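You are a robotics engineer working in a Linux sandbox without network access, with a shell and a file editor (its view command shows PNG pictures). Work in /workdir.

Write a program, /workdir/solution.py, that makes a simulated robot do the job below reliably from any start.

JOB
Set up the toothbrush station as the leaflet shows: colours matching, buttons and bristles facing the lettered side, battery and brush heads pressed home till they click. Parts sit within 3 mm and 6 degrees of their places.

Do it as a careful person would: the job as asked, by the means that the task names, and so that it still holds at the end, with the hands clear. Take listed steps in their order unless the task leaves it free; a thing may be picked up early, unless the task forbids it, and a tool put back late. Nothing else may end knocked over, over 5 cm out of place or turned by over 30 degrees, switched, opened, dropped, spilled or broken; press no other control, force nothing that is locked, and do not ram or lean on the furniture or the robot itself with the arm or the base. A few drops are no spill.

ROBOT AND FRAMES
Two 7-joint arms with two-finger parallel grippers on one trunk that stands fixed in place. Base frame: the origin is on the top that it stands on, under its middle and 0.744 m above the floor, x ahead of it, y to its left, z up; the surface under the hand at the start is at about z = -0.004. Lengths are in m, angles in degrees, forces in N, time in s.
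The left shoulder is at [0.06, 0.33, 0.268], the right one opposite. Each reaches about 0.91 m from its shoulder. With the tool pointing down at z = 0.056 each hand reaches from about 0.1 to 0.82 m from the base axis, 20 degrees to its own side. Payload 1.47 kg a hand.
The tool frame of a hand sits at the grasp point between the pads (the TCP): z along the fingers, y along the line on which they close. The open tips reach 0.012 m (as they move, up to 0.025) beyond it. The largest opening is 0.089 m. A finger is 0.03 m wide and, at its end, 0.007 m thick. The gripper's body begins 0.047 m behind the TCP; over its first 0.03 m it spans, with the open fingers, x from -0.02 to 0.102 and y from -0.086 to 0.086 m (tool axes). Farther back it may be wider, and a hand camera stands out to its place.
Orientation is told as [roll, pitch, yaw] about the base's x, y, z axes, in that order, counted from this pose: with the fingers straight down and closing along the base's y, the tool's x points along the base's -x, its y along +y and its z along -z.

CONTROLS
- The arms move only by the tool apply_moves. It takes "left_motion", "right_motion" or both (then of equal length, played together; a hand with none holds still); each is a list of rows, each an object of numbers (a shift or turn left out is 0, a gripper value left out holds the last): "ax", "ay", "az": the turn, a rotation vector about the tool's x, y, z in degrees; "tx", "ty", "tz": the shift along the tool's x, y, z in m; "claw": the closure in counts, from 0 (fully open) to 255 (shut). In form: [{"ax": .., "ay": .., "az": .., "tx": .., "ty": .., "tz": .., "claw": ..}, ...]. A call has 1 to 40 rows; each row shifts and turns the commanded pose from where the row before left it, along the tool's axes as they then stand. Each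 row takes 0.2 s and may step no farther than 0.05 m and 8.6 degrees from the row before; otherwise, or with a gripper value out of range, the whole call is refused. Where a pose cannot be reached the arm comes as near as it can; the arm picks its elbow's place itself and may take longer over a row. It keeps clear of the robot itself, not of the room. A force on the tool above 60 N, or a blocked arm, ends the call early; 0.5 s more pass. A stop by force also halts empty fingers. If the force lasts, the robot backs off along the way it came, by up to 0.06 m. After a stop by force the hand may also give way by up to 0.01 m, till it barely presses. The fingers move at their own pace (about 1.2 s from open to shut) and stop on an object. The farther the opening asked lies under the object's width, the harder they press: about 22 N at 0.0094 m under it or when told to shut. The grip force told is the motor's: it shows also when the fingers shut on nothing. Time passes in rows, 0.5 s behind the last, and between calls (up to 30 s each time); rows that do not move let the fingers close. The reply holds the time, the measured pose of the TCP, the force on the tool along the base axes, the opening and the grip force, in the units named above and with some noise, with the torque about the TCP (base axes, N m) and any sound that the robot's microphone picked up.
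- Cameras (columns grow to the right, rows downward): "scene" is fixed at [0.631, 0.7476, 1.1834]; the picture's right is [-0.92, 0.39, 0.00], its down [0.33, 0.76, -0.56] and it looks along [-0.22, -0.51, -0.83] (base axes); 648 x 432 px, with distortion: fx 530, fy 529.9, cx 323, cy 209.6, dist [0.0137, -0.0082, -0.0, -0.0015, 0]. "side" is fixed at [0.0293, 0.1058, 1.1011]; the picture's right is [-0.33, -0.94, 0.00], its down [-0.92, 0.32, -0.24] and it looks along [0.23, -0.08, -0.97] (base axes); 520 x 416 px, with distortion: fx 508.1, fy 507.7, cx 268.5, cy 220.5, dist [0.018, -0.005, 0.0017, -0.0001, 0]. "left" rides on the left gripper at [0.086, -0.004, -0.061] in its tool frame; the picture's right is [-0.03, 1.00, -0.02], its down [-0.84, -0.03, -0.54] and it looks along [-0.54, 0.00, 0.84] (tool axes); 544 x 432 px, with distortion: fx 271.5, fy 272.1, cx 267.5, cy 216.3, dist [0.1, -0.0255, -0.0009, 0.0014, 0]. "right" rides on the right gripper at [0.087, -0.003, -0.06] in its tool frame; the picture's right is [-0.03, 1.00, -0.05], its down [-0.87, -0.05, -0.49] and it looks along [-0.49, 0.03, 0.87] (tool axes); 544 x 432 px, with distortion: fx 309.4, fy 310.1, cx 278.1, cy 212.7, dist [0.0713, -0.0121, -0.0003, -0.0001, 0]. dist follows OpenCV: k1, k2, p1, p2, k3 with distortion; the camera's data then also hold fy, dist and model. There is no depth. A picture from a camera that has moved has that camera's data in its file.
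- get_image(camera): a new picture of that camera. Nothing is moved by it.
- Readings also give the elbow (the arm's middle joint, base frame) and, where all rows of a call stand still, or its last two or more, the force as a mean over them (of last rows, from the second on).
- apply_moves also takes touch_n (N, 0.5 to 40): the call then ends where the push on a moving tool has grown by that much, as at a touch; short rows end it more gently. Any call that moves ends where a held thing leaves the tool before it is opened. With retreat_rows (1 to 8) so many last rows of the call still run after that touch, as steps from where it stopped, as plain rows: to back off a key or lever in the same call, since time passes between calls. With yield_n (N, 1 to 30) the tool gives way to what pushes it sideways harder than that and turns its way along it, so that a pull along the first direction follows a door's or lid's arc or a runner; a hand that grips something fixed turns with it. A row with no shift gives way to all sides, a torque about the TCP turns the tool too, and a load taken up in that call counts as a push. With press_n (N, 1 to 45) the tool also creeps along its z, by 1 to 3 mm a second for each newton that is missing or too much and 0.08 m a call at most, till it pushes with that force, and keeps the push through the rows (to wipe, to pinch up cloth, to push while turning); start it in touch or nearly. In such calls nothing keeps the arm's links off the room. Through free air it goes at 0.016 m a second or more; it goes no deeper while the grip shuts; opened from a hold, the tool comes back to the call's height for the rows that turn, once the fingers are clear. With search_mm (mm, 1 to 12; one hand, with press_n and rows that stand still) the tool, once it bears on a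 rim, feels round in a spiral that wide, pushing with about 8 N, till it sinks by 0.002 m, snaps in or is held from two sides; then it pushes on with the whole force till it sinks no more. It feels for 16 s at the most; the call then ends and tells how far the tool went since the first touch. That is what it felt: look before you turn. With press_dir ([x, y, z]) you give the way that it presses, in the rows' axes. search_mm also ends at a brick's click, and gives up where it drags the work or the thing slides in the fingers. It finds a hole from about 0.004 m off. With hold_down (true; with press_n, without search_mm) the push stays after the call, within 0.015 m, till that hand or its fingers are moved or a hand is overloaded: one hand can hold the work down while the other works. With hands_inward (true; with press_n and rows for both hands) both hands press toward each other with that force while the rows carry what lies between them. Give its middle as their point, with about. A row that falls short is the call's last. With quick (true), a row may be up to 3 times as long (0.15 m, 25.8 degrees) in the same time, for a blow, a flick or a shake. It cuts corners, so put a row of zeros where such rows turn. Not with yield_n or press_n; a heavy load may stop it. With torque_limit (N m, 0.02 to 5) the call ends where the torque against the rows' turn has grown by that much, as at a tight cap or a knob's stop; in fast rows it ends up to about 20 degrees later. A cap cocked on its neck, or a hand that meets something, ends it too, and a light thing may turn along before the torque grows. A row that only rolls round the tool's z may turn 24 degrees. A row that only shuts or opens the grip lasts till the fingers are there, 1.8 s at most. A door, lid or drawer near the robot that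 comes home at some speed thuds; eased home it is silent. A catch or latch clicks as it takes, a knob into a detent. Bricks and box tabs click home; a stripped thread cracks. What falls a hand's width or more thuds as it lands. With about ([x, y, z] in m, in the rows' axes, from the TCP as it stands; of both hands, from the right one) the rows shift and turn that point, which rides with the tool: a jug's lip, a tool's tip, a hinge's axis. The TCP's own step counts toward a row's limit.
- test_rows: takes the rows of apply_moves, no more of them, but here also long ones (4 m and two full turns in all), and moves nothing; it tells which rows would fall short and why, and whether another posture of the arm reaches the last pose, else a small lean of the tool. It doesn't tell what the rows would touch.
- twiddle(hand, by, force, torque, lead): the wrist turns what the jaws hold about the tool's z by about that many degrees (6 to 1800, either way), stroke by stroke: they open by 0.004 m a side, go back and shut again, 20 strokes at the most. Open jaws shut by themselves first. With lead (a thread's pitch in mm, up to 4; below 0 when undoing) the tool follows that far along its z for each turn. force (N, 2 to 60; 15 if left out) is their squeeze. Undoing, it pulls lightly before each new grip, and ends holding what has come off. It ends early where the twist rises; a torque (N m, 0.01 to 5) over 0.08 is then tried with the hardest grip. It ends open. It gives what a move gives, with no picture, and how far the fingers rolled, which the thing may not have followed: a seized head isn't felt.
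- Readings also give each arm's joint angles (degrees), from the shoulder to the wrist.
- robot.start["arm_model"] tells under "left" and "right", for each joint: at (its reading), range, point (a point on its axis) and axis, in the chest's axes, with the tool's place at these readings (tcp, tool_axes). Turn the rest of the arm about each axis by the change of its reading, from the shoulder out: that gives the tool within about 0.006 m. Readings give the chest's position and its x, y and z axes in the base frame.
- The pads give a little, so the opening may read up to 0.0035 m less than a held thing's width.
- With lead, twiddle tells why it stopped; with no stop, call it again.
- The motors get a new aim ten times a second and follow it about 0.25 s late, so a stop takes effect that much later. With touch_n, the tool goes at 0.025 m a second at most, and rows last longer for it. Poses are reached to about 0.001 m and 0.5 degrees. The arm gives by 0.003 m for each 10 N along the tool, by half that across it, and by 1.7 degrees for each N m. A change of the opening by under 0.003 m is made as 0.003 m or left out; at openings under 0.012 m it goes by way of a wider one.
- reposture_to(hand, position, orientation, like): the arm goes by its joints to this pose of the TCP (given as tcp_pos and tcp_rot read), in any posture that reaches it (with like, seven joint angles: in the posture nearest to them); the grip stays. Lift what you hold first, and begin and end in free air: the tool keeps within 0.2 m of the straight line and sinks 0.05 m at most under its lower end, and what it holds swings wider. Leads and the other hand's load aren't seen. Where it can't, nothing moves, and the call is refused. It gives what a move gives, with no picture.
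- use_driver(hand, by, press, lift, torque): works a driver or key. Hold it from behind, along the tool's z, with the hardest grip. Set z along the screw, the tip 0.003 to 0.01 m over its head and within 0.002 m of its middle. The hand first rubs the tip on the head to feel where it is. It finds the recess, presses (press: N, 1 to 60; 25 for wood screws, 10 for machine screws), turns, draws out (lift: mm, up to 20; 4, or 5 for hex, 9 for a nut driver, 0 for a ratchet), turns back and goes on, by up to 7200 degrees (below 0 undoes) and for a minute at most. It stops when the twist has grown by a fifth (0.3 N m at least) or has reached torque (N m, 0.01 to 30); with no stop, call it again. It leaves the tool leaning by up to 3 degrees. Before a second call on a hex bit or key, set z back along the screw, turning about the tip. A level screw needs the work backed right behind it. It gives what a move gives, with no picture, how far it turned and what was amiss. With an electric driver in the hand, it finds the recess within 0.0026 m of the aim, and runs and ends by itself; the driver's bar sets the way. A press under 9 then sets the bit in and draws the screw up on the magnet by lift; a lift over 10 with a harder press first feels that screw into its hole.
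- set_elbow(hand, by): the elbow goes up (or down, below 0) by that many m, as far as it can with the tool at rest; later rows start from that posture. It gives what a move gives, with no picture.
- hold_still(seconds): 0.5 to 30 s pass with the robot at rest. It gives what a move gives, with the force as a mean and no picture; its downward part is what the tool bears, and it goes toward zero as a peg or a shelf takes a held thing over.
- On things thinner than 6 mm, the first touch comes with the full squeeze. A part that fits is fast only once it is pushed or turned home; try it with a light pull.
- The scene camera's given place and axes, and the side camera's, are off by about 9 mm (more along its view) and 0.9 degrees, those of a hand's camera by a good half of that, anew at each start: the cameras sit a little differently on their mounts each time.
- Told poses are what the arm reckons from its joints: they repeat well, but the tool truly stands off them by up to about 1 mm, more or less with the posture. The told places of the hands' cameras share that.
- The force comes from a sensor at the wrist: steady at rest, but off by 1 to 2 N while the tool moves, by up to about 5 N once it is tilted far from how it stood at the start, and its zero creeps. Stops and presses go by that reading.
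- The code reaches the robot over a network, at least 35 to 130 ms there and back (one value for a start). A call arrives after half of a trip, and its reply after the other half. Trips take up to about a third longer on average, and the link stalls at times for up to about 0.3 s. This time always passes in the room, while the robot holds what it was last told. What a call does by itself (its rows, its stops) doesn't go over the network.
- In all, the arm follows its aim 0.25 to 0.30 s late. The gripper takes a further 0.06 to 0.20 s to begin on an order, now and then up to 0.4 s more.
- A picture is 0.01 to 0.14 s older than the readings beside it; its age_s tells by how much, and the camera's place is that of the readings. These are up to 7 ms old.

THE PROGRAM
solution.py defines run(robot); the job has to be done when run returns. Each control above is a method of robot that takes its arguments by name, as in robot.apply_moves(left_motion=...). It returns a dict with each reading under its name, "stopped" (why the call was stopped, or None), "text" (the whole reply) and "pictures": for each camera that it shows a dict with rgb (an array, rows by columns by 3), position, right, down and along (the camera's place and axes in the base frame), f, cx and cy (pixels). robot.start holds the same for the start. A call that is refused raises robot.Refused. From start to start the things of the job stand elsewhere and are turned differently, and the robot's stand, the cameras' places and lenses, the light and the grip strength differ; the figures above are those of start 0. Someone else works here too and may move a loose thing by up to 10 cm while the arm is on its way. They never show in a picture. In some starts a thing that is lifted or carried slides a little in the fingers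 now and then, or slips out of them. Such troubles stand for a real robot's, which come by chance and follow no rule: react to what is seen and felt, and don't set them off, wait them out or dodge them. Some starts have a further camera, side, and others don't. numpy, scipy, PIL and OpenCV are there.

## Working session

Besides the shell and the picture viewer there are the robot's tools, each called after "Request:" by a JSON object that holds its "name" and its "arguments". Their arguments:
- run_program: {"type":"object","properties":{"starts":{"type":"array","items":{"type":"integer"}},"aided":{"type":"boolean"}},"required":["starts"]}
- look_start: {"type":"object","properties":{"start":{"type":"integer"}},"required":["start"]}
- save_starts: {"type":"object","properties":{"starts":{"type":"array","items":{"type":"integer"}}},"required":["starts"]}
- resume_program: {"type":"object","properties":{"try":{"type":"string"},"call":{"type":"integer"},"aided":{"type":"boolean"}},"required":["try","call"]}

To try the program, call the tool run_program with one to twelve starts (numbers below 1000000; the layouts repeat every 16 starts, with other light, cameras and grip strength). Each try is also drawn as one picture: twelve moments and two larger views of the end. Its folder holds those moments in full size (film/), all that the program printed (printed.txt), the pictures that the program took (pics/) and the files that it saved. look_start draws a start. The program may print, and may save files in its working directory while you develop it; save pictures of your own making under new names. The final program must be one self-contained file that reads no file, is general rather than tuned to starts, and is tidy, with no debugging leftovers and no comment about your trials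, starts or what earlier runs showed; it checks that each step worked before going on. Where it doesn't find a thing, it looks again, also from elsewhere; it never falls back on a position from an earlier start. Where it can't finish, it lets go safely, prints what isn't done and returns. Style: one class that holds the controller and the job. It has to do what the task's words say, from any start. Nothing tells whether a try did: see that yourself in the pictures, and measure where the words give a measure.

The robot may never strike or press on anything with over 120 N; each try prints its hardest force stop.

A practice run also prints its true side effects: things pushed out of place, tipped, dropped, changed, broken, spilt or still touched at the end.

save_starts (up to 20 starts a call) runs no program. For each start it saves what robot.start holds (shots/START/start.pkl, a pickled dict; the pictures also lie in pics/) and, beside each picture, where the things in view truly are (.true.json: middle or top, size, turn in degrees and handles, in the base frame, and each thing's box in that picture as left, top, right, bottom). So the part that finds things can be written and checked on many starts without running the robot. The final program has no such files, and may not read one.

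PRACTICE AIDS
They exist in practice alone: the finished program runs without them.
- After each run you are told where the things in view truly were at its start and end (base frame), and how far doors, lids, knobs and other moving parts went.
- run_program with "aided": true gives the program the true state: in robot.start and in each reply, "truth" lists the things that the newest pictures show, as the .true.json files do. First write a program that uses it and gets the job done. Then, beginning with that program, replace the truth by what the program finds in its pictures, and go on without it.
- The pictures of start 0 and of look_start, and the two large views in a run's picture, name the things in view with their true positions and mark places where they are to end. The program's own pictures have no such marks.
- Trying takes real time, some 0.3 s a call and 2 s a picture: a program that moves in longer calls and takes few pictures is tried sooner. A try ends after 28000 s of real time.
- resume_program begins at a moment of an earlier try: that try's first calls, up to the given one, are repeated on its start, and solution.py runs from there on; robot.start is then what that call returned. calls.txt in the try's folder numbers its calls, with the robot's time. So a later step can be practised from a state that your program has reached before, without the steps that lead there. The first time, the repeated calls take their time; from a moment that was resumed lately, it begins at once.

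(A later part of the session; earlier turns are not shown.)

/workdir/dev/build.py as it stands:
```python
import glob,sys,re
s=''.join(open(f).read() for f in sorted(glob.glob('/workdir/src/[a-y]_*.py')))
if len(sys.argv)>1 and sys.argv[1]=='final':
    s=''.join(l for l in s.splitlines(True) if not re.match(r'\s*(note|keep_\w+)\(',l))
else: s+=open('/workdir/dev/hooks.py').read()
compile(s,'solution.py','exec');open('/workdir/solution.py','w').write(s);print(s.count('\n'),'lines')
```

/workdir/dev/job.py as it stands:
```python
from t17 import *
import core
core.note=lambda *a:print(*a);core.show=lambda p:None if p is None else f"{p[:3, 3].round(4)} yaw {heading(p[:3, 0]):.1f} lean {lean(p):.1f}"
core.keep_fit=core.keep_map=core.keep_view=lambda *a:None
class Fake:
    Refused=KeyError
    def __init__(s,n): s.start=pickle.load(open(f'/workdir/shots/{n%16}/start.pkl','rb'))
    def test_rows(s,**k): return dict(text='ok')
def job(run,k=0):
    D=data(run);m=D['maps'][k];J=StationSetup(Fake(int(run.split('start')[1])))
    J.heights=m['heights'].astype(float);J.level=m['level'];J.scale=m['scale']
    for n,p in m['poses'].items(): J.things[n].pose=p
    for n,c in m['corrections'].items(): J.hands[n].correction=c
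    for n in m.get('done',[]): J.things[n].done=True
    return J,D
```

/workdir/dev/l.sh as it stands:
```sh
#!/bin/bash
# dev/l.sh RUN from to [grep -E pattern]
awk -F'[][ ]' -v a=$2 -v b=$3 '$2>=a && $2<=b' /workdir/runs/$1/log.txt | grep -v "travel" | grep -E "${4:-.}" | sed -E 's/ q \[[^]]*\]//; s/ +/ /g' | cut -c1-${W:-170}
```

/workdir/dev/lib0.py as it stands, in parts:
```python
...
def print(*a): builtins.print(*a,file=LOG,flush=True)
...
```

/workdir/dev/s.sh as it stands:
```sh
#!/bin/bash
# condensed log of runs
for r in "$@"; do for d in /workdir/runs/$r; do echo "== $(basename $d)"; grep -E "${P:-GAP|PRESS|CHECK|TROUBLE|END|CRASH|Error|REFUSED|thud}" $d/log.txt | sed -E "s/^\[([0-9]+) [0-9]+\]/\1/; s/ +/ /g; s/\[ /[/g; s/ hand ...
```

```bash
cd /workdir && P="GAP|PRESS|CHECK|TROUBLE|END|CRASH|Error|REFUSED|thud|PLAN" dev/s.sh 010_start1 010_start0; ls runs/010_start1; nproc; free -g
```

```text
== 010_start1
94 PLAN battery aside cost 10.5 pitch -30 spin -105 open 0.084 [0.18 -0.5 -0.0021] yaw -60.6 lean 0.0|120 PLAN battery home cost 2.7 pitch -15 spin -90 open 0.039 [0.3006 0.0337 0.0186] yaw -129.9 lean 0.0|136 GAP battery [0.2 -0.6 10. ]|137 GAP2 battery [-0.9 -4. -0.2] True|148 CHECK battery 0.79 [-1. 0.9 0.3] 2.0|156 PLAN timer home cost 0.8 pitch 15 spin -105 open 0.039 [0.1766 -0.1054 0.0186] yaw 33.3 lean 0.0|170 GAP timer [0.4 0.6 -0.1]|179 CHECK timer 0.67 [-0.1 0.1 -1. ] 0.2|189 PLAN floss home cost 0.9 pitch -15 spin 90 open 0.033 [0.2226 -0.0584 0.0186] yaw 48.3 lean 0.0|203 GAP floss [0.2 0.6 11.2]|204 GAP2 floss [-1.3 -1.4 0.3] False|213 CHECK floss 0.6 [-0.9 1.1 0.2] 1.9|221 PLAN cup home cost 2.6 pitch -30 spin 120 open 0.07 [0.1478 -0.0486 0.0186] yaw 48.4 lean 0.0|235 GAP cup [0.3 0.5 -0. ]|246 CHECK cup 0.32 [-0.9 -1.2 0.5] 0.9|258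 PLAN blue handle home cost 1.0 pitch 15 spin 30 open 0.043 [0.2704 0.0937 0.0186] yaw -131.6 lean 0.0|276 GAP blue handle [0.1 -0.6 0.4]|285 CHECK blue handle 0.65 [0.7 -0.3 -1.4] 1.7|295 PLAN pink handle home cost 0.7 pitch 0 spin 15 open 0.043 [0.2333 0.0538 0.0186] yaw -131.6 lean 0.0|309 GAP pink handle [0.1 -0.2 0.3]|318 CHECK pink handle 0.68 [0.7 -0.3 -0.8] 0.5|328 PLAN green handle home cost 0.9 pitch 0 spin 30 open 0.043 [0.1964 0.0113 0.0186] yaw -131.6 lean 0.0|344 GAP green handle [-0.2 0.2 -0.1]|355 CHECK green handle 0.59 [-0.4 0.1 -0.9] 0.5|365 PLAN blue collar home cost 0.6 pitch 0 spin -75 open 0.035 [0.2718 0.0942 0.1432] yaw 108.4 lean 0.0|381 GAP blue collar [0.3 0. 2. ]|390 CHECK blue collar 0.9 [0.4 0.5 1.1] 0.1|398 PLAN pink collar home cost 0.8 pitch -15 spin 75 open 0.035 [0.2331 0.0517 0.1438] yaw -41.7 lean 0.0|412 GAP pink collar [0.6 -0.1 1.1]|421 CHECK pink collar 0.92 [0.2 0. 0.1] 0.1|429 PLAN green collar home cost 0.8 pitch -15 spin 75 open 0.035 [0.1951 0.0097 0.1437] yaw -56.6 lean 0.0|437 TROUBLE ['green collar'] it slipped out of the fingers take>go>follow>arrived|448 PLAN green collar home cost 0.8 pitch -15 spin 75 open 0.035 [0.1951 0.0097 0.1437] yaw -56.6 lean 0.0|464 GAP green collar [-0.3 -0.3 1. ]|473 CHECK green collar 0.86 [-0.2 -0. 0.4] 0.0|486 PLAN blue-head home cost 2.4 pitch 0 spin 0 open 0.019 [0.2705 0.0945 0.1517] yaw -131.6 lean 0.0|505 GAP blue-head [-0.3 -0.2 12.4]|507 PRESS 14 True [-0.2 1.5 1. ]|516 CHECK blue-head 0.77 [-0.1 0. 0.5] 3.7|524 PLAN pink-head home cost 1.2 pitch 0 spin 0 open 0.028 [0.234 0.0513 0.1523] yaw -131.6 lean 0.0|539 GAP pink-head [0.5 0.3 8.1]|541 PRESS 14 True [0.1 1.4 0.3]|550 CHECK pink-head 0.74 [-0. 0.3 0.4] 2.6|560 PLAN green-head home cost 0.8 pitch 0 spin 0 open 0.028 [0.1958 0.0092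 0.1522] yaw -131.6 lean 0.0|576 GAP green-head [0.5 0.4 10.9]|578 PRESS 14 True [0.3 0.8 0.7]|589 CHECK green-head 0.8 [-0. 0.3 0.4] 3.0|591 END real 1092 cpu 251 undone []|
== 010_start0
94 PLAN battery aside cost 5.3 pitch -30 spin -150 open 0.084 [0.44 -0.3 -0.0025] yaw 168.3 lean 0.0|122 PLAN battery home cost 1.2 pitch 0 spin -90 open 0.039 [0.3563 0.0366 0.0182] yaw 156.6 lean 0.0|126 TROUBLE ['battery'] it is no longer there take|143 PLAN battery home cost 5.6 pitch -30 spin -180 open 0.084 [0.3563 0.0366 0.0182] yaw -23.4 lean 0.0|159 GAP battery [-0.3 -0.4 10.6]|160 GAP2 battery [1.9 1.6 7.1] False|167 GAP battery [0.4 0.4 10.8]|168 GAP2 battery [-0.2 1.7 6.8] False|175 GAP battery [0.5 -0.4 9.7]|176 GAP2 battery [0.7 -1.3 7.5] False|183 GAP battery [0.3 -0. 9.8]|184 GAP2 battery [0.7 -0.6 7.8] False|191 GAP battery [0.6 0.2 7.7]|192 GAP2 battery [1.2 0.1 4.8] False|193 PRESS 14 False [1. 0.7 2. ]|195 PRESS 27 False [0.1 1.9 0.1]|197 PRESS 40 False [0.9 3.1 -2.9]|199 PRESS 40 False [1. 3.3 -3.1]|204 PRESS 14 False [1. 3.4 9.3]|205 PRESS 27 False [3.4 8.5 5.8]|207 PRESS 40 False [7.1 14.7 0.8]|209 PRESS 40 False [8.7 18.5 -2.3]|217 CHECK battery 0.8 [1. 2.4 4.6] 1.9|225 PLAN timer home cost 0.4 pitch 0 spin 0 open 0.039 [0.1865 0.1106 0.0182] yaw 63.6 lean 0.0|241 GAP timer [-0.2 -0.2 -1.1]|250 CHECK timer 0.69 [0.3 -0.2 -1.2] 0.2|258 PLAN floss home cost 0.2 pitch 0 spin 90 open 0.033 [0.2448 0.0808 0.0182] yaw -26.4 lean 0.0|274 GAP floss [0.1 0.4 -1.5]|283 CHECK floss 0.58 [-0.2 -0.1 -1.5] 0.4|291 PLAN cup home cost 2.7 pitch -30 spin 165 open 0.07 [0.2343 0.1546 0.0182] yaw 18.6 lean 0.0|295 TROUBLE ['cup'] it is no longer there take|306 PLAN cup home cost 2.7 pitch -30 spin 165 open 0.07 [0.2343 0.1546 0.0182] yaw 18.6 lean 0.0|322 GAP cup [0.1 0.6 0.1]|331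 CHECK cup 0.27 [-0.3 -1.9 0.3] 1.4|343 PLAN blue handle home cost 0.6 pitch 0 spin 30 open 0.043 [0.4045 0.0737 0.0182] yaw 153.6 lean 0.0|359 GAP blue handle [0. -0.2 0.1]|370 CHECK blue handle 0.7 [0.4 1. 0.2] 0.4|378 PLAN pink handle home cost 1.1 pitch 15 spin -30 open 0.043 [0.3535 0.0969 0.0182] yaw 153.6 lean 0.0|394 GAP pink handle [0.8 -0.4 0. ]|403 CHECK pink handle 0.68 [0.2 0.4 0.6] 1.1|412 PLAN green handle home cost 0.8 pitch 0 spin -15 open 0.043 [0.3029 0.1224 0.0182] yaw 153.6 lean 0.0|424 TROUBLE ['green handle'] it slipped out of the fingers insert>travel>go>follow>arrived|448 TROUBLE ['green handle'] it is not in sight locate|479 TROUBLE ['green handle'] it is not in sight persist>move_on|510 TROUBLE ['green handle'] it is not in sight persist>move_on|539 TROUBLE ['green handle'] it is not in sight persist>move_on|570 TROUBLE ['green handle'] it is not in sight persist>move_on|582 REFUSED reposture_to it found no way there; nothing moved|582 TROUBLE ['green handle'] it found no way there; nothing moved overview>travel>reposture>call>call>_answer|591 PLAN blue collar home cost 0.7 pitch 0 spin -150 open 0.035 [0.4033 0.0722 0.1468] yaw 63.4 lean 0.0|606 GAP blue collar [0. -0.1 -1.5]|617 CHECK blue collar 0.91 [-0.3 -0.1 -1.1] 0.0|625 PLAN pink collar home cost 0.5 pitch 0 spin -165 open 0.035 [0.3548 0.0969 0.1472] yaw 78.7 lean 0.0|640 GAP pink collar [-0.5 -0.6 5.4]|645 GAP pink collar [-0.4 -0.1 -2.2]|654 CHECK pink collar 0.92 [-0.5 -0.1 -1.8] 0.0|660 CRASH Traceback (most recent call last):|TypeError: 'NoneType' object is not subscriptable|660 END real 1369 cpu 355 undone ['green handle', 'green collar', "blue-head", "pink handle's head", "green handle's head"]|
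calls.txt
data.pkl
film
film.png
log.txt
pics
printed.txt
solution.py
2
               total        used        free      shared  buff/cache   available
Mem:               3           0           3           0           0           3
Swap:              0           0           0
```

View /workdir/start0/pics/000_scene.png

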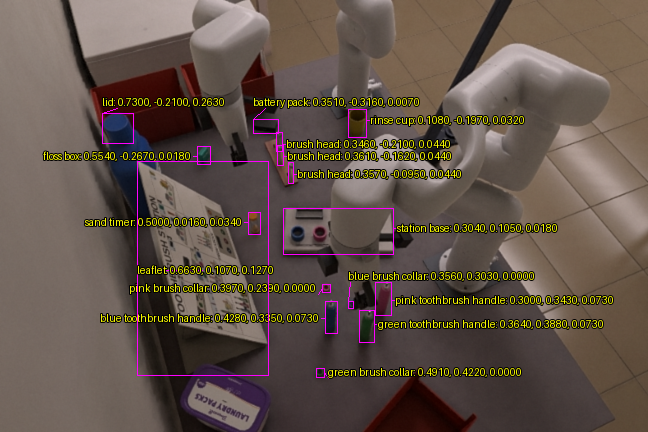

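```bash
cd /workdir && W=200 dev/l.sh 010_start1 126 140; echo; W=200 dev/l.sh 010_start1 197 206; echo; W=200 dev/l.sh 010_start1 503 510; echo;  W=200 dev/l.sh 010_start0 190 212
```

```text
[126 217] fit 3 battery [27] q 0.69 sh 1.00 d [ 0.4 -0.3 -0. ] [ 0. -0. -0.] [ 0.1812 -0.5003 -0.0021] yaw 120.4 lean 0.0
[127 219] . apply r 2 {'touch_n': 6} [0.1844, -0.5054, 0.0373] [-0.2, -14.9, 120.6] F [-0.1, 0.2, 0.4] w 0.0383 
[128 220] . apply r 1 [0.1845, -0.5054, 0.0373] [0.4, -14.8, 120.4] F [-0.2, 0.2, 0.7] w 0.0209 
[129 220] gripped 0.0207 0.0209 view 28
[130 221] . apply r 1 [0.1839, -0.5056, 0.0677] [0.3, -14.7, 120.4] F [-0.2, 0.0, -0.5] w 0.0209 
[132 232] . apply r 36 [0.306, 0.0376, 0.0793] [-0.2, -14.9, -130.0] F [-0.2, 0.4, -0.6] w 0.0209 
[133 232] truth battery pack [0.302, 0.032, 0.055] -130.0 0
[133 232] fit 4 battery [29] q 0.67 sh 0.37 d [ 0.1 1. -0. ] [-0. 0.6 0. ] [0.3022 0.0341 0.0399] yaw -130.1 lean 0.7
[133 232] fit 5 battery [29] q 0.84 sh 0.37 d [-0.8 -0.5 -1.2] [-0. 0.4 0. ] [0.3013 0.0326 0.0387] yaw -130.1 lean 0.5
[133 232] fit 6 base [29] q 0.60 sh 0.43 d [-0.1 -0.1 -0. ] [0. 0. 0.2] [ 0.2205 0.0025 -0.0021] yaw -129.8 lean 0.0
[134 234] . apply r 1 [0.3055, 0.0387, 0.0736] [-0.2, -15.4, -130.0] F [-0.2, 0.3, -0.9] w 0.0209 
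[135 234] truth battery pack [0.301, 0.034, 0.05] -130.0 1
[135 234] HOVER battery 30 [ 0.2 -0.5 14.5] [0.3005 0.0334 0.0331] yaw -130.1 lean 0.2
[136 235] . apply r 9 {'touch_n': 3} [0.3055, 0.0386, 0.0691] [-0.2, -15.4, -130.0] F [-0.1, 0.3, -1.0] w 0.0209 {'stopped': "stopped in row 5 (right hand): TOUCH"}
[136 235] GAP battery [ 0.2 -0.6 10. ]
[137 249] . apply r 8 {'press_n': 8, 'search_mm': 3} [0.3044, 0.0352, 0.0589] [0.5, -15.4, -131.6] F [0.1, -0.3, 0.7] w 0.0209 {'stopped': 'stopped in row 8 (right hand): it sank and bears again, or i
[137 249] GAP2 battery [-0.9 -4. -0.2] True
[138 250] . apply r 1 [0.3044, 0.0352, 0.0588] [0.5, -15.4, -131.6] F [0.0, 0.2, 0.2] w 0.034 
[139 251] . apply r 1 [0.3044, 0.0353, 0.0961] [0.5, -15.2, -131.6] F [-0.2, 0.3, 0.6] w 0.034 
[140 252] . apply r 1 [0.3043, 0.0354, 0.0955] [0.5, -15.3, -131.6] F [0.4, 0.4, 0.2] w 0.0884 

[197 331] . apply r 1 [0.3952, -0.1761, 0.0733] [-0.1, -15.0, -73.0] F [0.2, -0.1, 0.7] w 0.0151 
[199 336] . apply r 12 [0.2274, -0.053, 0.0827] [0.0, -14.8, -132.0] F [-0.2, 0.2, 0.3] w 0.0151 
[200 336] truth floss box [0.223, -0.058, 0.058] -132.0 0
[200 336] fit 16 floss [45] q 0.43 sh 0.23 d [-0.3 0.5 -0. ] [ 0. -0.1 0. ] [ 0.2229 -0.0572 0.0372] yaw 48.0 lean 0.3
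[200 336] fit 17 floss [45] q 0.49 sh 0.23 d [-1.2 -0.5 -1.3] [ 0. -0. 0.] [ 0.222 -0.0582 0.0358] yaw 48.0 lean 0.2
[200 336] fit 18 base [45] q 0.60 sh 0.33 d [ 0. 1.4 -0. ] [0. 0. 0.4] [ 0.2199 0.0021 -0.0021] yaw -131.3 lean 0.0
[201 337] . apply r 1 [0.2278, -0.0523, 0.0768] [0.1, -14.8, -131.4] F [0.1, 0.3, 0.0] w 0.0151 
[202 337] truth floss box [0.224, -0.057, 0.052] -132.0 0
[202 337] HOVER floss 46 [ 0.1 0.3 12.7] [ 0.2234 -0.0566 0.0313] yaw 48.6 lean 0.3
[203 338] . apply r 8 {'touch_n': 3} [0.2279, -0.052, 0.0753] [0.1, -14.8, -131.4] F [-0.4, -0.1, 0.7] w 0.0151 {'stopped': "stopped in row 3 (right hand): TOUCH"}
[203 338] GAP floss [ 0.2 0.6 11.2]
[204 343] . apply r 8 {'press_n': 8, 'search_mm': 3} [0.2264, -0.054, 0.0644] [0.0, -15.1, -131.4] F [0.1, 0.0, 1.1] w 0.0151 {'stopped': 'stopped in row 8 (right hand): it sank and bears again, or is
[204 343] GAP2 floss [-1.3 -1.4 0.3] False
[205 344] . apply r 1 [0.2264, -0.0541, 0.0643] [0.0, -15.1, -131.4] F [-0.3, 0.0, 0.2] w 0.0281 
[206 345] . apply r 1 [0.2264, -0.0544, 0.1074] [0.0, -14.9, -131.4] F [-0.2, 0.2, 0.6] w 0.0281 

[503 796] . apply r 1 [0.2725, 0.092, 0.2671] [0.2, 1.1, -41.6] F [0.7, 0.2, -0.2] w 0.0104 
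[504 796] truth brush head [0.27, 0.094, 0.213] -131.0 1
[504 796] HOVER blue handle's head 117 [-0.2 -0.6 23.6] [0.2714 0.0925 0.1753] yaw -131.6 lean 0.2
[505 798] . apply r 14 {'touch_n': 3} [0.2724, 0.0924, 0.2559] [0.0, 1.1, -41.5] F [0.0, -0.1, -0.8] w 0.0104 {'stopped': "stopped in row 8 (right hand): TOUCH"}
[505 798] GAP blue handle's head [-0.3 -0.2 12.4]
[506 801] . apply r 11 {'touch_n': 14} [0.2728, 0.0943, 0.2445] [0.5, 1.1, -41.5] F [-0.6, -1.1, 13.6] w 0.0104 {'heard': 'snap'}
[507 802] . apply r 1 [0.2725, 0.0941, 0.2445] [0.4, 1.1, -41.5] F [0.1, -0.4, 0.8] w 0.0104 
[507 802] PRESS 14 True [-0.2 1.5 1. ]
[508 803] . apply r 1 [0.2725, 0.0941, 0.2457] [0.4, 1.1, -41.5] F [0.1, 0.1, 0.3] w 0.0236 
[509 804] . apply r 1 [0.2725, 0.0942, 0.2747] [0.5, 1.1, -41.5] F [-0.1, 0.0, 0.3] w 0.0236 
[510 806] . apply r 1 [0.2725, 0.0943, 0.2746] [0.5, 1.1, -41.5] F [-0.2, 0.1, 0.1] w 0.0887 

[190 351] truth battery pack [0.352, 0.029, 0.051] -26.0 6
[190 351] HOVER battery 48 [ 0.3 -0.6 15.2] [0.3515 0.0277 0.0333] yaw -25.3 lean 0.2
[191 353] . apply r 9 {'touch_n': 3} [0.3577, 0.0423, 0.0603] [0.2, -30.8, -115.4] F [-0.5, 0.5, 0.4] w 0.066 {'stopped': "stopped in row 6 (right hand): TOUCH"}
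[191 353] GAP battery [0.6 0.2 7.7]
[192 370] . apply r 8 {'press_n': 8, 'search_mm': 3} [0.3583, 0.0422, 0.0574] [0.0, -31.6, -117.6] F [0.2, -3.2, 8.6] w 0.0657 {'the right tool went since the first touch': [0.0003, -0.0004, -0.0023]}
[192 370] GAP2 battery [1.2 0.1 4.8] False
[193 372] . apply r 7 {'touch_n': 14} [0.3581, 0.0428, 0.0546] [0.5, -31.0, -116.9] F [1.5, -0.7, 1.0] w 0.0657 {'stopped': "stopped in row 6 (right hand): TOUCH"}
[193 372] PRESS 14 False [1. 0.7 2. ]
[194 374] . apply r 8 {'touch_n': 27} [0.3581, 0.044, 0.0524] [0.1, -31.2, -115.5] F [-3.8, -5.8, 25.9] w 0.0663 
[195 375] . apply r 1 [0.3572, 0.044, 0.0527] [-0.2, -31.0, -114.9] F [2.5, 0.2, 0.9] w 0.0663 
[195 375] PRESS 27 False [0.1 1.9 0.1]
[196 378] . apply r 8 {'touch_n': 40} [0.3581, 0.0452, 0.0493] [-0.1, -31.2, -115.2] F [-4.0, -6.5, 29.0] w 0.066 
[197 378] . apply r 1 [0.358, 0.0452, 0.0497] [0.0, -30.8, -115.1] F [3.2, 1.6, 0.6] w 0.066 
[197 378] PRESS 40 False [ 0.9 3.1 -2.9]
[198 380] . apply r 7 {'touch_n': 40} [0.3581, 0.0454, 0.0493] [0.0, -31.5, -115.1] F [-5.2, -8.4, 29.8] w 0.066 
[199 381] . apply r 1 [0.3581, 0.0454, 0.0495] [0.1, -31.3, -115.1] F [2.8, 1.1, 0.6] w 0.066 
[199 381] PRESS 40 False [ 1. 3.3 -3.1]
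[200 382] . apply r 1 [0.3567, 0.0447, 0.0487] [-0.5, -31.8, -114.3] F [-0.3, 0.4, 0.0] w 0.079 
[201 383] . apply r 1 [0.3565, 0.0448, 0.0861] [-0.4, -31.7, -114.3] F [-0.4, 0.5, -0.1] w 0.0787 
[202 384] . apply r 1 [0.3566, 0.0416, 0.1008] [-0.3, -31.7, -114.3] F [-0.5, 0.2, -0.3] w 0.0787 
[203 386] . apply r 1 [0.3567, 0.0418, 0.1008] [-0.3, -31.7, -114.3] F [-0.7, 0.1, -0.3] w 0.0 
[204 389] . apply r 20 {'touch_n': 14} [0.3585, 0.0455, 0.0803] [-0.3, -31.2, -114.3] F [-0.6, 0.6, 0.4] w 0.0 {'stopped': "stopped in row 16 (right hand): TOUCH"}
[204 389] PRESS 14 False [1. 3.4 9.3]
[205 392] . apply r 11 {'touch_n': 27} [0.3609, 0.0506, 0.0768] [-0.2, -31.2, -114.7] F [-0.6, 0.4, 2.8] w 0.0 {'stopped': "stopped in row 11 (right hand): TOUCH"}
[205 392] PRESS 27 False [3.4 8.5 5.8]
[206 395] . apply r 11 {'touch_n': 40} [0.3643, 0.0567, 0.0711] [0.0, -31.1, -114.8] F [-2.2, 1.0, 32.8] w 0.0 
[207 396] . apply r 1 [0.3646, 0.0568, 0.0718] [0.0, -31.0, -114.8] F [0.5, 2.2, 2.6] w 0.0 
[207 396] PRESS 40 False [ 7.1 14.7 0.8]
[208 398] . apply r 9 {'touch_n': 40} [0.3662, 0.0606, 0.0686] [0.1, -31.4, -114.8] F [-2.8, 0.1, 30.5] w 0.0 
[209 399] . apply r 1 [0.3662, 0.0606, 0.0687] [0.1, -31.3, -114.9] F [0.5, 2.4, 3.3] w 0.0 
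[209 399] PRESS 40 False [ 8.7 18.5 -2.3]
[210 400] . apply r 1 [0.3571, 0.0407, 0.0989] [0.1, -31.3, -114.8] F [-0.1, 0.2, -0.4] w 0.0 
[211 402] . apply r 1 [0.3574, 0.0411, 0.0994] [0.1, -31.2, -114.8] F [-0.3, 0.6, -0.1] w 0.0887 
```

```bash
cd /workdir && P="GAP|PRESS|CHECK|TROUBLE|END|CRASH|Error|REFUSED|thud" dev/s.sh 010_start3 010_start8 009_start12 009_start1
```

```text
== 010_start3
136 GAP battery [-0.5 0.1 7.1]|137 GAP2 battery [-2.4 4.1 2.5] False|138 PRESS 14 False [-1.3 5.4 2.4]|140 PRESS 27 True [0.8 8.6 -1.5]|149 CHECK battery 0.67 [0.5 0.8 -0.9] 1.1|173 GAP timer [-0.6 0.1 9.3]|174 GAP2 timer [1.2 -2.4 -1.3] False|183 CHECK timer 0.64 [-0.3 -0.2 -1.5] 0.2|205 GAP floss [0.1 -0. -0.2]|214 CHECK floss 0.5 [0.9 -0.2 -0.4] 0.9|226 TROUBLE ['cup'] it is no longer there take|241 TROUBLE ['cup'] it is no longer there take|256 TROUBLE ['cup'] it is no longer there take|271 TROUBLE ['cup'] it is no longer there take|296 GAP cup [0.3 0.9 0.2]|305 CHECK cup 0.28 [-1.6 1. -0.6] 1.4|329 TROUBLE ['blue handle'] it slipped out of the fingers insert>travel>go>follow>arrived|356 GAP blue handle [-0.4 0.2 0. ]|367 CHECK blue handle 0.64 [0.4 0.5 0.5] 3.1|391 GAP pink handle [0.2 0. 1.7]|402 CHECK pink handle 0.62 [0.3 0.3 0.8] 0.2|424 GAP green handle [-0.8 0.2 20.2]|425 GAP2 green handle [1.3 -2.6 -0.3] False|436 CHECK green handle 0.45 [0.8 -0.2 0.6] 1.4|463 GAP blue collar [0. -0.3 0.7]|472 CHECK blue collar 0.84 [0.4 -0.2 1.2] 0.1|496 GAP pink collar [0.5 -0.3 7.9]|501 GAP pink collar [0.1 -0.1 8. ]|506 TROUBLE ['pink collar'] it slipped out of the fingers insert>lower>follow>arrived|527 TROUBLE ['pink collar'] it is not in sight locate|558 TROUBLE ['pink collar'] it is not in sight persist>move_on|589 TROUBLE ['pink collar'] it is not in sight persist>move_on|618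 TROUBLE ['pink collar'] it is not in sight persist>move_on|649 TROUBLE ['pink collar'] it is not in sight persist>move_on|661 REFUSED reposture_to it found no way there; nothing moved|661 TROUBLE ['pink collar'] it found no way there; nothing moved overview>travel>reposture>call>call>_answer|718 GAP green collar [0. 0.2 -3.4]|727 CHECK green collar 0.67 [0.3 -0.1 -2.9] 0.1|747 heard': 'thud'}|747 TROUBLE ["blue-head"] it slipped out of the fingers insert>travel>go>follow>arrived|818 TROUBLE ["blue-head"] it is not in sight locate|876 GAP blue-head [0.1 0.3 6.3]|878 PRESS 14 False [0.3 0.8 -0.1]|880 PRESS 27 True [1. 1.5 -3.8]|889 CHECK blue-head 0.81 [0.1 -0. -4.5] 0.9|912 GAP pink-head [0.3 1.2 7.4]|914 PRESS 14 False [0.3 1. 1.7]|916 PRESS 27 False [1. 3.8 0.5]|918 PRESS 40 False [2.9 6.1 0.8]|920 PRESS 40 False [3.5 9. 0.9]|926 PRESS 14 False [1.4 4. 1.3]|928 PRESS 27 False [3.3 6.5 1.3]|930 PRESS 40 False [6.6 8.4 0.5]|932 PRESS 40 False [9.1 10.4 1. ]|940 CHECK pink-head 0.57 [0.3 -0.7 0.8] 8.0|976 TROUBLE ["green-head"] it is not in sight locate|1049 TROUBLE ["green-head"] it is not in sight locate|1102 TROUBLE ["green-head"] it is not in sight locate|1173 TROUBLE ["green-head"] it is not in sight locate|1244 TROUBLE ["green-head"] it is not in sight locate|1299 TROUBLE ["green-head"] it is not in sight locate|1311 REFUSED reposture_to it found no way there; nothing moved|1311 TROUBLE ["green-head"] it found no way there; nothing moved overview>travel>reposture>call>call>_answer|1313 END real 2520 cpu 779 undone ['pink collar', "green-head"]|
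== 010_start8
124 TROUBLE ['battery'] there is no room to take it plan|133 TROUBLE ['battery'] there is no room to take it plan|182 TROUBLE ['battery'] it is not in sight locate|239 TROUBLE ['battery'] there is no room to take it plan|248 TROUBLE ['battery'] there is no room to take it plan|297 TROUBLE ['battery'] there is no room to take it plan|322 TROUBLE ['battery'] there is no room to take it plan|343 REFUSED reposture_to it found no way there; nothing moved|343 TROUBLE ['timer'] it found no way there; nothing moved insert>travel>reposture>call>call>_answer|376 GAP timer [0.5 -0.2 9.1]|377 GAP2 timer [1.2 0.4 -2.2] False|386 CHECK timer 0.58 [-0. 0. -1.9] 0.0|410 GAP floss [0.6 -0. 8.7]|411 GAP2 floss [1.7 -2.2 8.6] False|418 GAP floss [-0.5 0.7 8.7]|419 GAP2 floss [-2.9 1.1 9.1] False|426 GAP floss [-0.6 0.6 9. ]|427 GAP2 floss [0.8 -1.3 9. ] False|434 GAP floss [-0. 0.3 8. ]|435 GAP2 floss [-4.1 3.3 8.2] False|442 GAP floss [-0.3 0.6 8. ]|443 GAP2 floss [-0.5 -1.3 -3.4] False|452 CHECK floss 0.37 [0.3 -0.8 -1.3] 0.3|464 TROUBLE ['cup'] it is no longer there take|479 TROUBLE ['cup'] it is no longer there take|494 TROUBLE ['cup'] it is no longer there take|509 TROUBLE ['cup'] it is no longer there take|524 TROUBLE ['cup'] it is no longer there take|539 TROUBLE ['cup'] it is no longer there take|554 TROUBLE ['cup'] it is no longer there take|582 GAP blue handle [0.4 -0.5 19.6]|583 GAP2 blue handle [2.4 -0.6 -1.4] False|594 CHECK blue handle 0.7 [-0.3 1.3 -1.4] 3.6|616 GAP pink handle [0.7 -0.3 -0.9]|625 CHECK pink handle 0.68 [0.2 0.8 -1.6] 0.9|647 GAP green handle [0.3 -0.1 19.5]|648 GAP2 green handle [0.3 -2.6 -1.1] False|659 CHECK green handle 0.61 [-0.3 0.6 -1.4] 0.8|677 heard': 'thud'}|677 TROUBLE ['blue collar'] it slipped out of the fingers insert>travel>go>follow>arrived|700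 TROUBLE ['blue collar'] it is not in sight locate|754 GAP blue collar [0.3 0.5 0.9]|763 CHECK blue collar 0.89 [0.2 -0.1 0.2] 0.0|785 GAP pink collar [1. -0.6 0.4]|794 CHECK pink collar 0.79 [0.2 0. 0.6] 0.0|821 GAP green collar [-0.3 -0. 0.5]|832 CHECK green collar 0.87 [-0.2 0.3 -0.3] 0.0|863 GAP blue-head [0.2 -0.1 5.7]|864 PRESS 14 True [0.6 1.2 -0.3]|873 CHECK blue-head 0.71 [-0. 0.1 -0.1] 1.9|900 GAP pink-head [0.9 -0. 6.1]|902 PRESS 14 True [1.1 1.4 0. ]|911 CHECK pink-head 0.64 [-0. 0.3 -0.6] 3.3|938 GAP green-head [0.1 0.3 11.6]|939 PRESS 14 False [0.5 0.9 4.6]|941 PRESS 27 True [1.3 1.6 0. ]|950 CHECK green-head 0.73 [0. -0.2 -0.5] 2.8|952 END real 1834 cpu 449 undone ['battery', 'cup']|
== 009_start12
107 GAP battery [-0.1 -0.8 9.2]|108 GAP2 battery [-0.7 0. 0.7] True|117 CHECK battery 0.68 [-0.1 0.7 1.9] 1.2|140 GAP timer [-0.3 -0.1 -1.3]|149 CHECK timer 0.69 [0.2 0.4 -0.7] 0.5|172 GAP floss [-0.8 0. 12.6]|173 GAP2 floss [0.6 -0.3 0.6] False|182 CHECK floss 0.47 [-0.3 -0.4 -0.9] 1.4|205 GAP cup [-0.3 0.4 0.3]|216 CHECK cup 0.44 [-0.8 0. 0.1] 0.6|241 GAP blue handle [0.6 0. 1. ]|252 CHECK blue handle 0.71 [-1.4 -0.2 -1.2] 0.6|277 GAP pink handle [0.7 -0.7 1.2]|286 CHECK pink handle 0.71 [-1.1 0.4 -1.2] 0.5|310 GAP green handle [0. -0.4 0.1]|319 CHECK green handle 0.64 [-0.2 0.3 -1. ] 0.8|342 GAP blue collar [-0.1 -0.6 0.3]|351 CHECK blue collar 0.82 [0.3 -0.8 -1.1] 0.1|374 GAP pink collar [-0.2 0.1 -0.1]|383 CHECK pink collar 0.8 [1. -0.4 -1.4] 0.1|399 TROUBLE green collar the fingers did not close on it install>move_on>take|408 TROUBLE green collar it is not in sight install>move_on>locate|409 TROUBLE green collar it is not in sight install>move_on>locate|410 TROUBLE green collar it is not in sight install>move_on>locate|435 TROUBLE blue-head its seat has moved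 install>move_on>insert>align|465 GAP blue-head [-0.2 0.2 19.7]|466 GAP2 blue-head [1.8 0.9 19.9] False|473 GAP blue-head [0.1 0.3 13.1]|474 GAP2 blue-head [0.9 1. 6.4] False|475 PRESS 16 False [1.4 2.8 4.6]|476 PRESS 28 False [1.7 3.2 3.4]|477 PRESS 44 False [1.5 4.1 2. ]|488 CHECK blue-head 0.68 [3.5 1.2 0.8] 1.9|508 TROUBLE pink-head its seat has moved install>move_on>insert>align|523 TROUBLE pink-head it is not in sight install>move_on>locate|524 TROUBLE pink-head it is not in sight install>move_on>locate|525 TROUBLE pink-head it is not in sight install>move_on>locate|549 GAP green-head [0.1 0.2 11.7]|550 GAP2 green-head [-0.5 0.8 4. ] False|551 PRESS 16 False [-0.2 1.5 2.8]|552 PRESS 28 False [-0.2 1.5 1.4]|553 PRESS 44 True [0.7 3.8 -0.3]|564 CHECK green-head 0.71 [0.6 1. -0.1] 2.3|566 END real 1118 cpu 189 undone ['green collar', "pink-head"]|
== 009_start1
110 GAP battery [-0.2 0. 14.1]|111 GAP2 battery [-0.6 -0.4 7.4] False|112 PRESS 16 False [-0.7 -0.1 6.4]|113 PRESS 28 False [-0.7 0. 6. ]|114 PRESS 44 False [-0.6 -0.2 4.5]|125 CHECK battery 0.73 [-0.9 -0.2 0.8] 3.1|148 GAP timer [0.5 0.5 -1.1]|157 CHECK timer 0.76 [0.3 0.1 -0.9] 0.1|182 GAP floss [0.5 0.3 11. ]|183 GAP2 floss [3.7 0.4 11. ] False|190 GAP floss [0.6 1. 10.4]|191 GAP2 floss [3.7 1.1 10.1] False|198 GAP floss [-0.2 1. 9.8]|199 GAP2 floss [3.3 2.6 9.9] False|206 GAP floss [0.4 0.6 9.8]|207 GAP2 floss [3.3 1.1 9.8] False|208 TROUBLE floss it does not go in install>move_on>insert|236 GAP floss [0.6 0.4 11.4]|237 GAP2 floss [-1.5 -0.6 0.4] False|248 CHECK floss 0.58 [-0.7 -0.2 -2.1] 1.2|269 GAP cup [-0.1 0.1 -0.6]|278 CHECK cup 0.33 [-0.6 -1.4 0.1] 1.1|307 GAP blue handle [-0. -0.2 22.2]|308 GAP2 blue handle [-3.6 1.1 0.4] False|317 CHECK blue handle 0.65 [-0.4 -0.8 -0.9] 0.9|340 GAP pink handle [-0.1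 -0.5 1.2]|349 CHECK pink handle 0.65 [-0.3 -0.1 -1. ] 0.4|374 GAP green handle [-0.3 0. 0.4]|385 CHECK green handle 0.61 [-0.1 -0.8 -1.4] 0.2|393 TROUBLE blue collar it is not in sight install>move_on>locate|394 TROUBLE blue collar it is not in sight install>move_on>locate|395 TROUBLE blue collar it is not in sight install>move_on>locate|396 TROUBLE blue collar it is not in sight install>move_on>locate|418 GAP pink collar [0.1 -0.7 0.3]|427 CHECK pink collar 0.85 [0.2 -0. 0.4] 0.0|442 TROUBLE green collar it slipped out of the fingers install>move_on>take>go>follow>arrived|474 GAP green collar [0.2 -0.8 0.1]|483 CHECK green collar 0.82 [0.6 -0.7 -0.4] 0.1|513 GAP blue-head [-0.5 0.7 8.8]|514 GAP2 blue-head [2. 3.2 0.9] True|523 CHECK blue-head 0.75 [-0.4 1.2 0.3] 6.2|548 GAP pink-head [-0.1 0.3 11.3]|549 GAP2 pink-head [-0.4 2.3 0.9] True|558 CHECK pink-head 0.72 [-1.1 1.2 0.5] 4.3|583 GAP green-head [0.3 0.4 18.3]|584 GAP2 green-head [1.8 0. 18.2] False|591 GAP green-head [-0.4 0.5 18.2]|592 GAP2 green-head [0.1 2.7 2.8] False|593 PRESS 16 True [0.9 2.3 2. ]|604 CHECK green-head 0.77 [-0.9 1.3 0.8] 4.5|606 END real 1147 cpu 186 undone ['blue collar']|
```

```bash
cd /workdir && cat > solution.py <<'E'
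import numpy as np
from scipy.spatial.transform import Rotation
np.set_printoptions(precision=3,suppress=True,linewidth=200)
def run(robot):
    s=robot.start
    h=min(("left","right"),key=lambda h:s[h+"_tcp_pos"][2])
    R=Rotation.from_euler("xyz",s[h+"_tcp_rot"],degrees=True).as_matrix()@np.diag([-1,1,-1])
    def mv(d,still=0,**k):
        t=R.T@np.array(d)/1000
        o=robot.apply_moves(**{h+"_motion":[dict(tx=t[0],ty=t[1],tz=t[2])]+[dict(tx=0.0)]*still},**k)
        print(np.round(d,1),still,o[h+"_tcp_pos"],o[h+"_wrist_force"],o[h+"_torque"],{a:b for a,b in o.items() if 'mean' in a and h in a},o["stopped"])
        return o
    print(h,s[h+"_tcp_rot"])
    o=mv((0,0,2),4); print(o["text"])
    for i in range(3): mv((0,0,0),4)
    for i in range(2): mv((0,0,0),0)
    mv((0,0,-3),4);mv((0,0,-1.5),4);mv((0,0,-1.5),4)
    for i in range(3): mv((0,0,0),4)
    mv((0,0,6),4)
E
```

```text
(no output)
```

Request:
{"name": "resume_program", "arguments": {"try": "010_start1", "call": 203, "aided": true}}

```text
start 1: the program ran to its end; ended at 358 s after 13 calls; force stops 0; side effects: station floss is still touched; picture: runs/011_start1/film.png
truly, at the start (base frame, m): station base middle [0.22, 0.002, 0.019], turned -130.0 degrees; blue toothbrush handle middle [0.264, 0.232, 0.074], turned -93.0 degrees; blue brush collar middle [0.36, 0.269, 0.001], turned -157.0 degrees; pink toothbrush handle middle [0.391, 0.248, 0.074], turned -61.0 degrees; pink brush collar middle [0.287, 0.19, 0.001], turned 153.0 degrees; green toothbrush handle middle [0.427, 0.399, 0.074], turned -85.0 degrees; green brush collar middle [0.312, 0.286, 0.001], turned 109.0 degrees; floss box middle [0.397, -0.183, 0.019], turned -71.0 degrees; sand timer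 middle [0.444, -0.17, 0.035], turned -118.0 degrees; rinse cup middle [0.154, -0.212, 0.033], turned 168.0 degrees; brush head middle [0.332, -0.211, 0.045], turned -79.0 degrees; brush head middle [0.343, -0.271, 0.045], turned -72.0 degrees; brush head middle [0.358, -0.3, 0.045], turned -76.0 degrees; battery pack middle [0.453, -0.365, 0.008], turned -140.0 degrees; leaflet middle [0.563, 0.043, 0.125], turned -82.0 degrees; lid middle [0.64, 0.386, 0.111], turned -56.0 degrees
truly, at the end (base frame, m): station base middle [0.219, 0.001, 0.019], turned -131.0 degrees; blue toothbrush handle middle [0.264, 0.232, 0.074], turned -93.0 degrees; blue brush collar middle [0.36, 0.269, 0.001], turned -157.0 degrees; pink toothbrush handle middle [0.391, 0.248, 0.074], turned -61.0 degrees; pink brush collar middle [0.287, 0.19, 0.001], turned 153.0 degrees; green toothbrush handle middle [0.427, 0.399, 0.074], turned -85.0 degrees; green brush collar middle [0.312, 0.286, 0.001], turned 109.0 degrees; floss box middle [0.223, -0.058, 0.052], turned -131.0 degrees; sand timer middle [0.178, -0.106, 0.055], turned -85.0 degrees; rinse cup middle [0.154, -0.212, 0.033], turned 168.0 degrees; brush head middle [0.332, -0.211, 0.045], turned -79.0 degrees; brush head middle [0.343, -0.271, 0.045], turned -72.0 degrees; brush head middle [0.358, -0.3, 0.045], turned -76.0 degrees; battery pack middle [0.3, 0.03, 0.035], turned -131.0 degrees; leaflet middle [0.563, 0.043, 0.125], turned -82.0 degrees; parts bin middle [0.348, 0.552, 0.062], turned -68.0 degrees
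right [0.1, -14.8, -131.4]
[0 0 2] 4 [0.2273, -0.0528, 0.0774] [-0.2, -0.1, 0.0] [0.03, -0.03, -0.01] {'right_mean force': [-0.16, 0.01, -0.13]} None
time: 340.1
left_tcp_pos: [0.28, 0.5207, 0.379]
left_tcp_rot: [0.0, -0.2, -90.2]
left_wrist_force: [0.2, 0.1, -0.1]
left_mean force: [0.11, 0.13, -0.04]
left_torque: [-0.02, 0.04, 0.0]
left_gripper_width: 0.0887
left_finger_force: 0.1
left_joint angles: [2.5, -41.3, -26.7, 122.3, -17.1, 95.7, 69.9]
left_elbow: [-0.0969, 0.36, 0.5191]
right_tcp_pos: [0.2273, -0.0528, 0.0774]
right_tcp_rot: [0.0, -14.8, -131.4]
right_wrist_force: [-0.2, -0.1, 0.0]
right_mean force: [-0.16, 0.01, -0.13]
right_torque: [0.03, -0.03, -0.01]
right_gripper_width: 0.0151
right_finger_force: 22.2
right_joint angles: [33.2, -1.7, 24.4, 144.6, 3.7, 51.6, 6.3]
right_elbow: [0.081, -0.2899, 0.562]
right joints allow a turn about the tool's z of: [170.0, -180.0]
chest position: [0.0001, -0.0, 0.2679]
chest axes: [[1.0, 0.0, 0.0], [0.0, 1.0, 0.0], [0.0, 0.0, 1.0]]
[0 0 0] 4 [0.2273, -0.0528, 0.0774] [-0.1, 0.2, -0.3] [-0.03, -0.01, 0.0] {'right_mean force': [-0.14, 0.05, -0.12]} None
[0 0 0] 4 [0.2273, -0.0528, 0.0774] [-0.1, 0.2, -0.1] [-0.02, -0.01, 0.0] {'right_mean force': [-0.14, 0.04, -0.12]} None
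[0 0 0] 4 [0.2273, -0.0528, 0.0774] [-0.2, 0.1, -0.2] [-0.01, -0.03, 0.0] {'right_mean force': [-0.15, 0.05, -0.13]} None
[0 0 0] 0 [0.2273, -0.0528, 0.0774] [-0.1, 0.1, -0.4] [0.0, 0.0, -0.01] {'right_mean force': [-0.14, 0.03, -0.13]} None
[0 0 0] 0 [0.2273, -0.0528, 0.0774] [0.1, 0.0, -0.1] [0.01, 0.01, -0.02] {'right_mean force': [-0.12, 0.05, -0.13]} None
[ 0  0 -3] 4 [0.2271, -0.0528, 0.0742] [-0.6, -0.3, 0.3] [-0.05, -0.01, 0.0] {'right_mean force': [-0.36, 0.02, 0.42]} None
[ 0.   0.  -1.5] 4 [0.2271, -0.0528, 0.0727] [-1.9, -1.7, 0.4] [-0.09, 0.05, -0.02] {'right_mean force': [-1.91, -1.61, 0.53]} None
[ 0.   0.  -1.5] 4 [0.2271, -0.053, 0.0713] [-1.7, -1.4, 0.3] [-0.14, 0.09, -0.02] {'right_mean force': [-1.8, -1.5, 0.67]} None
[0 0 0] 4 [0.2271, -0.053, 0.0712] [-1.9, -1.5, 0.4] [-0.13, 0.06, -0.01] {'right_mean force': [-1.81, -1.47, 0.49]} None
[0 0 0] 4 [0.2271, -0.053, 0.0712] [-1.8, -1.6, 0.2] [-0.11, 0.08, -0.02] {'right_mean force': [-1.81, -1.46, 0.37]} None
[0 0 0] 4 [0.2271, -0.053, 0.0712] [-1.8, -1.5, 0.4] [-0.12, 0.07, -0.02] {'right_mean force': [-1.79, -1.49, 0.29]} None
[0 0 6] 4 [0.2275, -0.0525, 0.077] [-0.3, 0.4, 0.2] [-0.04, -0.05, 0.01] {'right_mean force': [-0.17, 0.18, 0.2]} None
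```

```bash
cd /workdir && python dev/build.py >/dev/null; cat dev/core.py | head -60; cat dev/t17.py | head -30; cat dev/t20.py
```

```text
import sys,glob,pickle,time
sys.path.insert(0,'/workdir/dev')
open('/tmp/allsrc.py','w').write(''.join(open(_f).read() for _f in sorted(glob.glob('/workdir/src/[a-y]_*.py'))));exec(compile(open('/tmp/allsrc.py').read(),'/tmp/allsrc.py','exec'))
from show import mosaic
from truth import truth
np.set_printoptions(precision=4,suppress=True,linewidth=200)
def load(run):
    vs=[]
    for p in pickle.load(open(f'/workdir/runs/{run}/shots.pkl','rb')):
        v=make_view(p,p['cam']);v.tag=p['tag'];v.o=o=p['o'];h=v.hand;v.truth=p['truth']
        v.tools={}
        for k in SIDES:
            T=shift(*o[k+'_tcp_pos']);T[:3,:3]=Rotation.from_euler('xyz',o[k+'_tcp_rot'],degrees=True).as_matrix()@np.diag([-1,1,-1]);v.tools[k]=T
        v.tool=v.tools[h];v.width=o[h+'_gripper_width'];vs.append(v)
    return vs
def overlay(v,items,zoom=3,box=None,gain=1.4,pad=12):
    allp=[]
    for solids,pose,scale in items:
        eye=apply(inverse(pose),v.pose[:3,3])/scale
        p=outline(solids,eye,max(0.8*MM,np.linalg.norm(eye)/v.lens[0,0]*2.0))[0]
        px,d=project(v,apply(pose,p*scale));allp.append(px[d>0.01])
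    px=np.vstack(allp);H,W=v.image.shape[:2]
    if box is None: box=[int(np.clip(px[:,0].min()-pad,0,W-20)),int(np.clip(px[:,1].min()-pad,0,H-20)),int(np.clip(px[:,0].max()+pad,20,W)),int(np.clip(px[:,1].max()+pad,20,H))]
    if box=='full': box=[0,0,W,H]
    im=v.image[box[1]:box[3],box[0]:box[2]]
    if zoom<0: zoom=-zoom/max(im.shape[:2])
    im=cv2.resize(np.clip(im*gain,0,255).astype(np.uint8),None,fx=zoom,fy=zoom,interpolation=cv2.INTER_CUBIC)
    for x,y in np.clip((px-box[:2]+0.5)*zoom-0.5,-1e4,1e4): cv2.circle(im,(int(round(x)),int(round(y))),1 if zoom>2 else 0,(0,255,255),-1)
    return im
from scipy.spatial import cKDTree
def shape_rows(prof,make,par,pose,scale,keys):
    v=prof.view;eye=apply(inverse(pose),v.pose[:3,3])/scale;sp=max(1.2*MM,2.5*np.linalg.norm(eye)/v.lens[0,0])
    cols=[]
    for k in keys:
        q=dict(par);q[k]+=1e-3
        P=np.concatenate([p+s.at for s in make(Record(**q)) for p,n in CONTOURS[s.form](s,eye-s.at,sp)])
        P=apply(pose,P*scale);d,i=cKDTree(P).query(prof.points)
        cols.append(np.where(d<1e-5,np.sum((P[i]-prof.points)*prof.pull,1)/1e-3,0))
    return np.array(cols).T
def fit_shape(groups,make,par,fixed=(),free=(2,2,0,0,0,3),its=5):
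    """groups: list of [views,pose,scale]"""
    keys=[k for k in par if k not in fixed];par=dict(par)
    for it in range(its):
        profs=[];rows=[]
        for gi,(views,pose,scale) in enumerate(groups):
            for v in views:
                p=border_profiles(v,make(Record(**par)),pose,scale,3*MM)
                if p is None: continue
                profs.append(p);rows.append(np.hstack([shape_rows(p,make,par,pose,scale,keys)]+[motion_rows(p,pose[:3,3])*(g==gi) for g in range(len(groups))]))
        sp=np.r_[[1.0]*len(keys),np.tile(np.r_[np.array(free[:3])*MM,np.radians(free[3:])],len(groups))]
        st=settle(profs,rows,sp,sp*0,sp*0,(3,2,1.5) if it<2 else (1.5,1,1))
        for k,d in zip(keys,st): par[k]+=d
        for gi,g in enumerate(groups):
            s=st[len(keys)+6*gi:][:6];g[1]=placed(twist(s)@g[1],g[1][:3,3]+s[:3])
    w=np.concatenate([nearest_borders(p,r@st,1.0)[1] for p,r in zip(profs,rows)])
    print({k:round(float(x),2) for k,x in par.items()},'q',round(w.mean(),3))
    return par
def darkmask(v): v.clear=v.frame*(1-cv2.dilate(cv2.morphologyEx((v.image.max(2)<45).astype(np.uint8),cv2.MORPH_OPEN,np.ones((25,25))),np.ones((11,11))))
RUNS=['005_start0','005_start3','005_start6','005_start8','005_start12','005_start13']
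def survey(run):
from v import *
import core
P={t.name:t for t in make_parts()}
def model(x):
    n=x['name']
    for k,m in (('battery','battery'),('timer','timer'),('floss','floss'),('cup','cup'),('head',"blue handle's head")):
        if k in n: return P[m]
    if 'handle' in n or 'collar' in n: return P[n.split()[0]+' '+n.split()[-1]]
def true_pose(x,s):
    t=model(x);return shift(*x['centre'])@turn('z',x['yaw'])@shift(z=-t.skin[:,2].max()/2*s)
def masked(D,i,s):
    v=getview(D,i)
    seen={}
    for j in range(i+1):
        for x in D['views'][j]['truth']:
            if model(x) and ('head' not in x['name'] or j==i): seen[x['name']+(str(x['centre']) if 'head' in x['name'] else '')]=x
    for x in seen.values():
        sk=model(x).skin
        if 'handle' in x['name'] and x['centre'][2]<0.105: sk=sk[sk[:,2]>0.022]
        blank(v,v.clear,apply(true_pose(x,s),sk*s),4)
    return v
if __name__=='__main__':
  core.BASE=BASE=BASE+[altered(s,colour='grey') for s in SEAT_WALLS]
  for run,first in (('009_start12',22),('009_start1',23)):
    D=data(run);m=D['maps'][0];s=m['scale']
    fs=[f for f in D['fits'] if f['name']=='base' and f['views'][0]>=first]
    ids=sorted({i for f in fs for i in f['views']})
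    vs=[masked(D,i,s) for i in ids]
    r=calibrate(vs,fs[0]['pose'],s,m['corrections'])
    r=calibrate(vs,r.pose,r.scale,r.corrections)
from job import *
LEV={}
H={'battery':11,'timer':40,'floss':23,'cup':37,'handle':81.2,'collar':3.9,'base':23,'head':50.3}
def true_level(D,s):
    z=[];seen=set()
    for v in D['views'][:14]:
        for x in v['truth']:
            for k,h in H.items():
                if k in x['name'] and k not in seen: seen.add(k);z.append(x['centre'][2]-h*s/1000)
    return np.mean(z),np.round((np.array(z)-np.mean(z))*1000,1)
def groups(kind,runs):
    G=[]
    for run in runs:
        D=data(run);F=D['fits']
        for k,f in enumerate(F):
            if f['name'].endswith(kind) and len(f['views'])==1 and f['pose'][2,3]<0.012 and lean(f['pose'])<5 and f['quality']>.2 and D['views'][f['views'][0]]['width']>0.018 and k+1<len(F) and F[k+1]['name']==f['name']:
                i=f['views'][0];G.append([[getview(D,j) for j in (i-2,i-1,i)],f['pose'],f['scale']])
    return G[:8]
if __name__=='__main__':
  runs=['010_start0','010_start1','010_start3','010_start8']
  for r in runs:
    D=data(r);m=D['maps'][1];print(r,m['level'],true_level(D,m['scale']))
  fr=(2,2,1,0,0,3)
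  for c in ('yellow','any'):
    fit_shape(groups('cup',runs),lambda p:[lathe(c,[(0,p.r0),(p.h,p.r1)])],dict(r0=21.7,h=74,r1=27.9),free=(2,2,0,0,0,0))
  fit_shape(groups('floss',runs),lambda p:[block('teal',(-p.x,p.x),(-p.y,p.y),(0,p.h),p.r)],dict(x=19.9,y=7.8,h=46,r=4.5),free=fr)
  fit_shape(groups('battery',runs),lambda p:[block('dark',(-p.x,p.x),(-p.y,p.y),(0,p.h),p.r)],dict(x=35,y=11,h=34,r=2),free=fr)
  fit_shape(groups('timer',runs),lambda p:[lathe("orange", [(0, p.r), (p.a, p.r)]),lathe(UNSEEN, [(p.a, 10), (p.b, 10)]),lathe("orange", [(p.b, p.r), (p.h, p.r)])],dict(r=11.2,a=8.5,b=72,h=80),free=fr)
```

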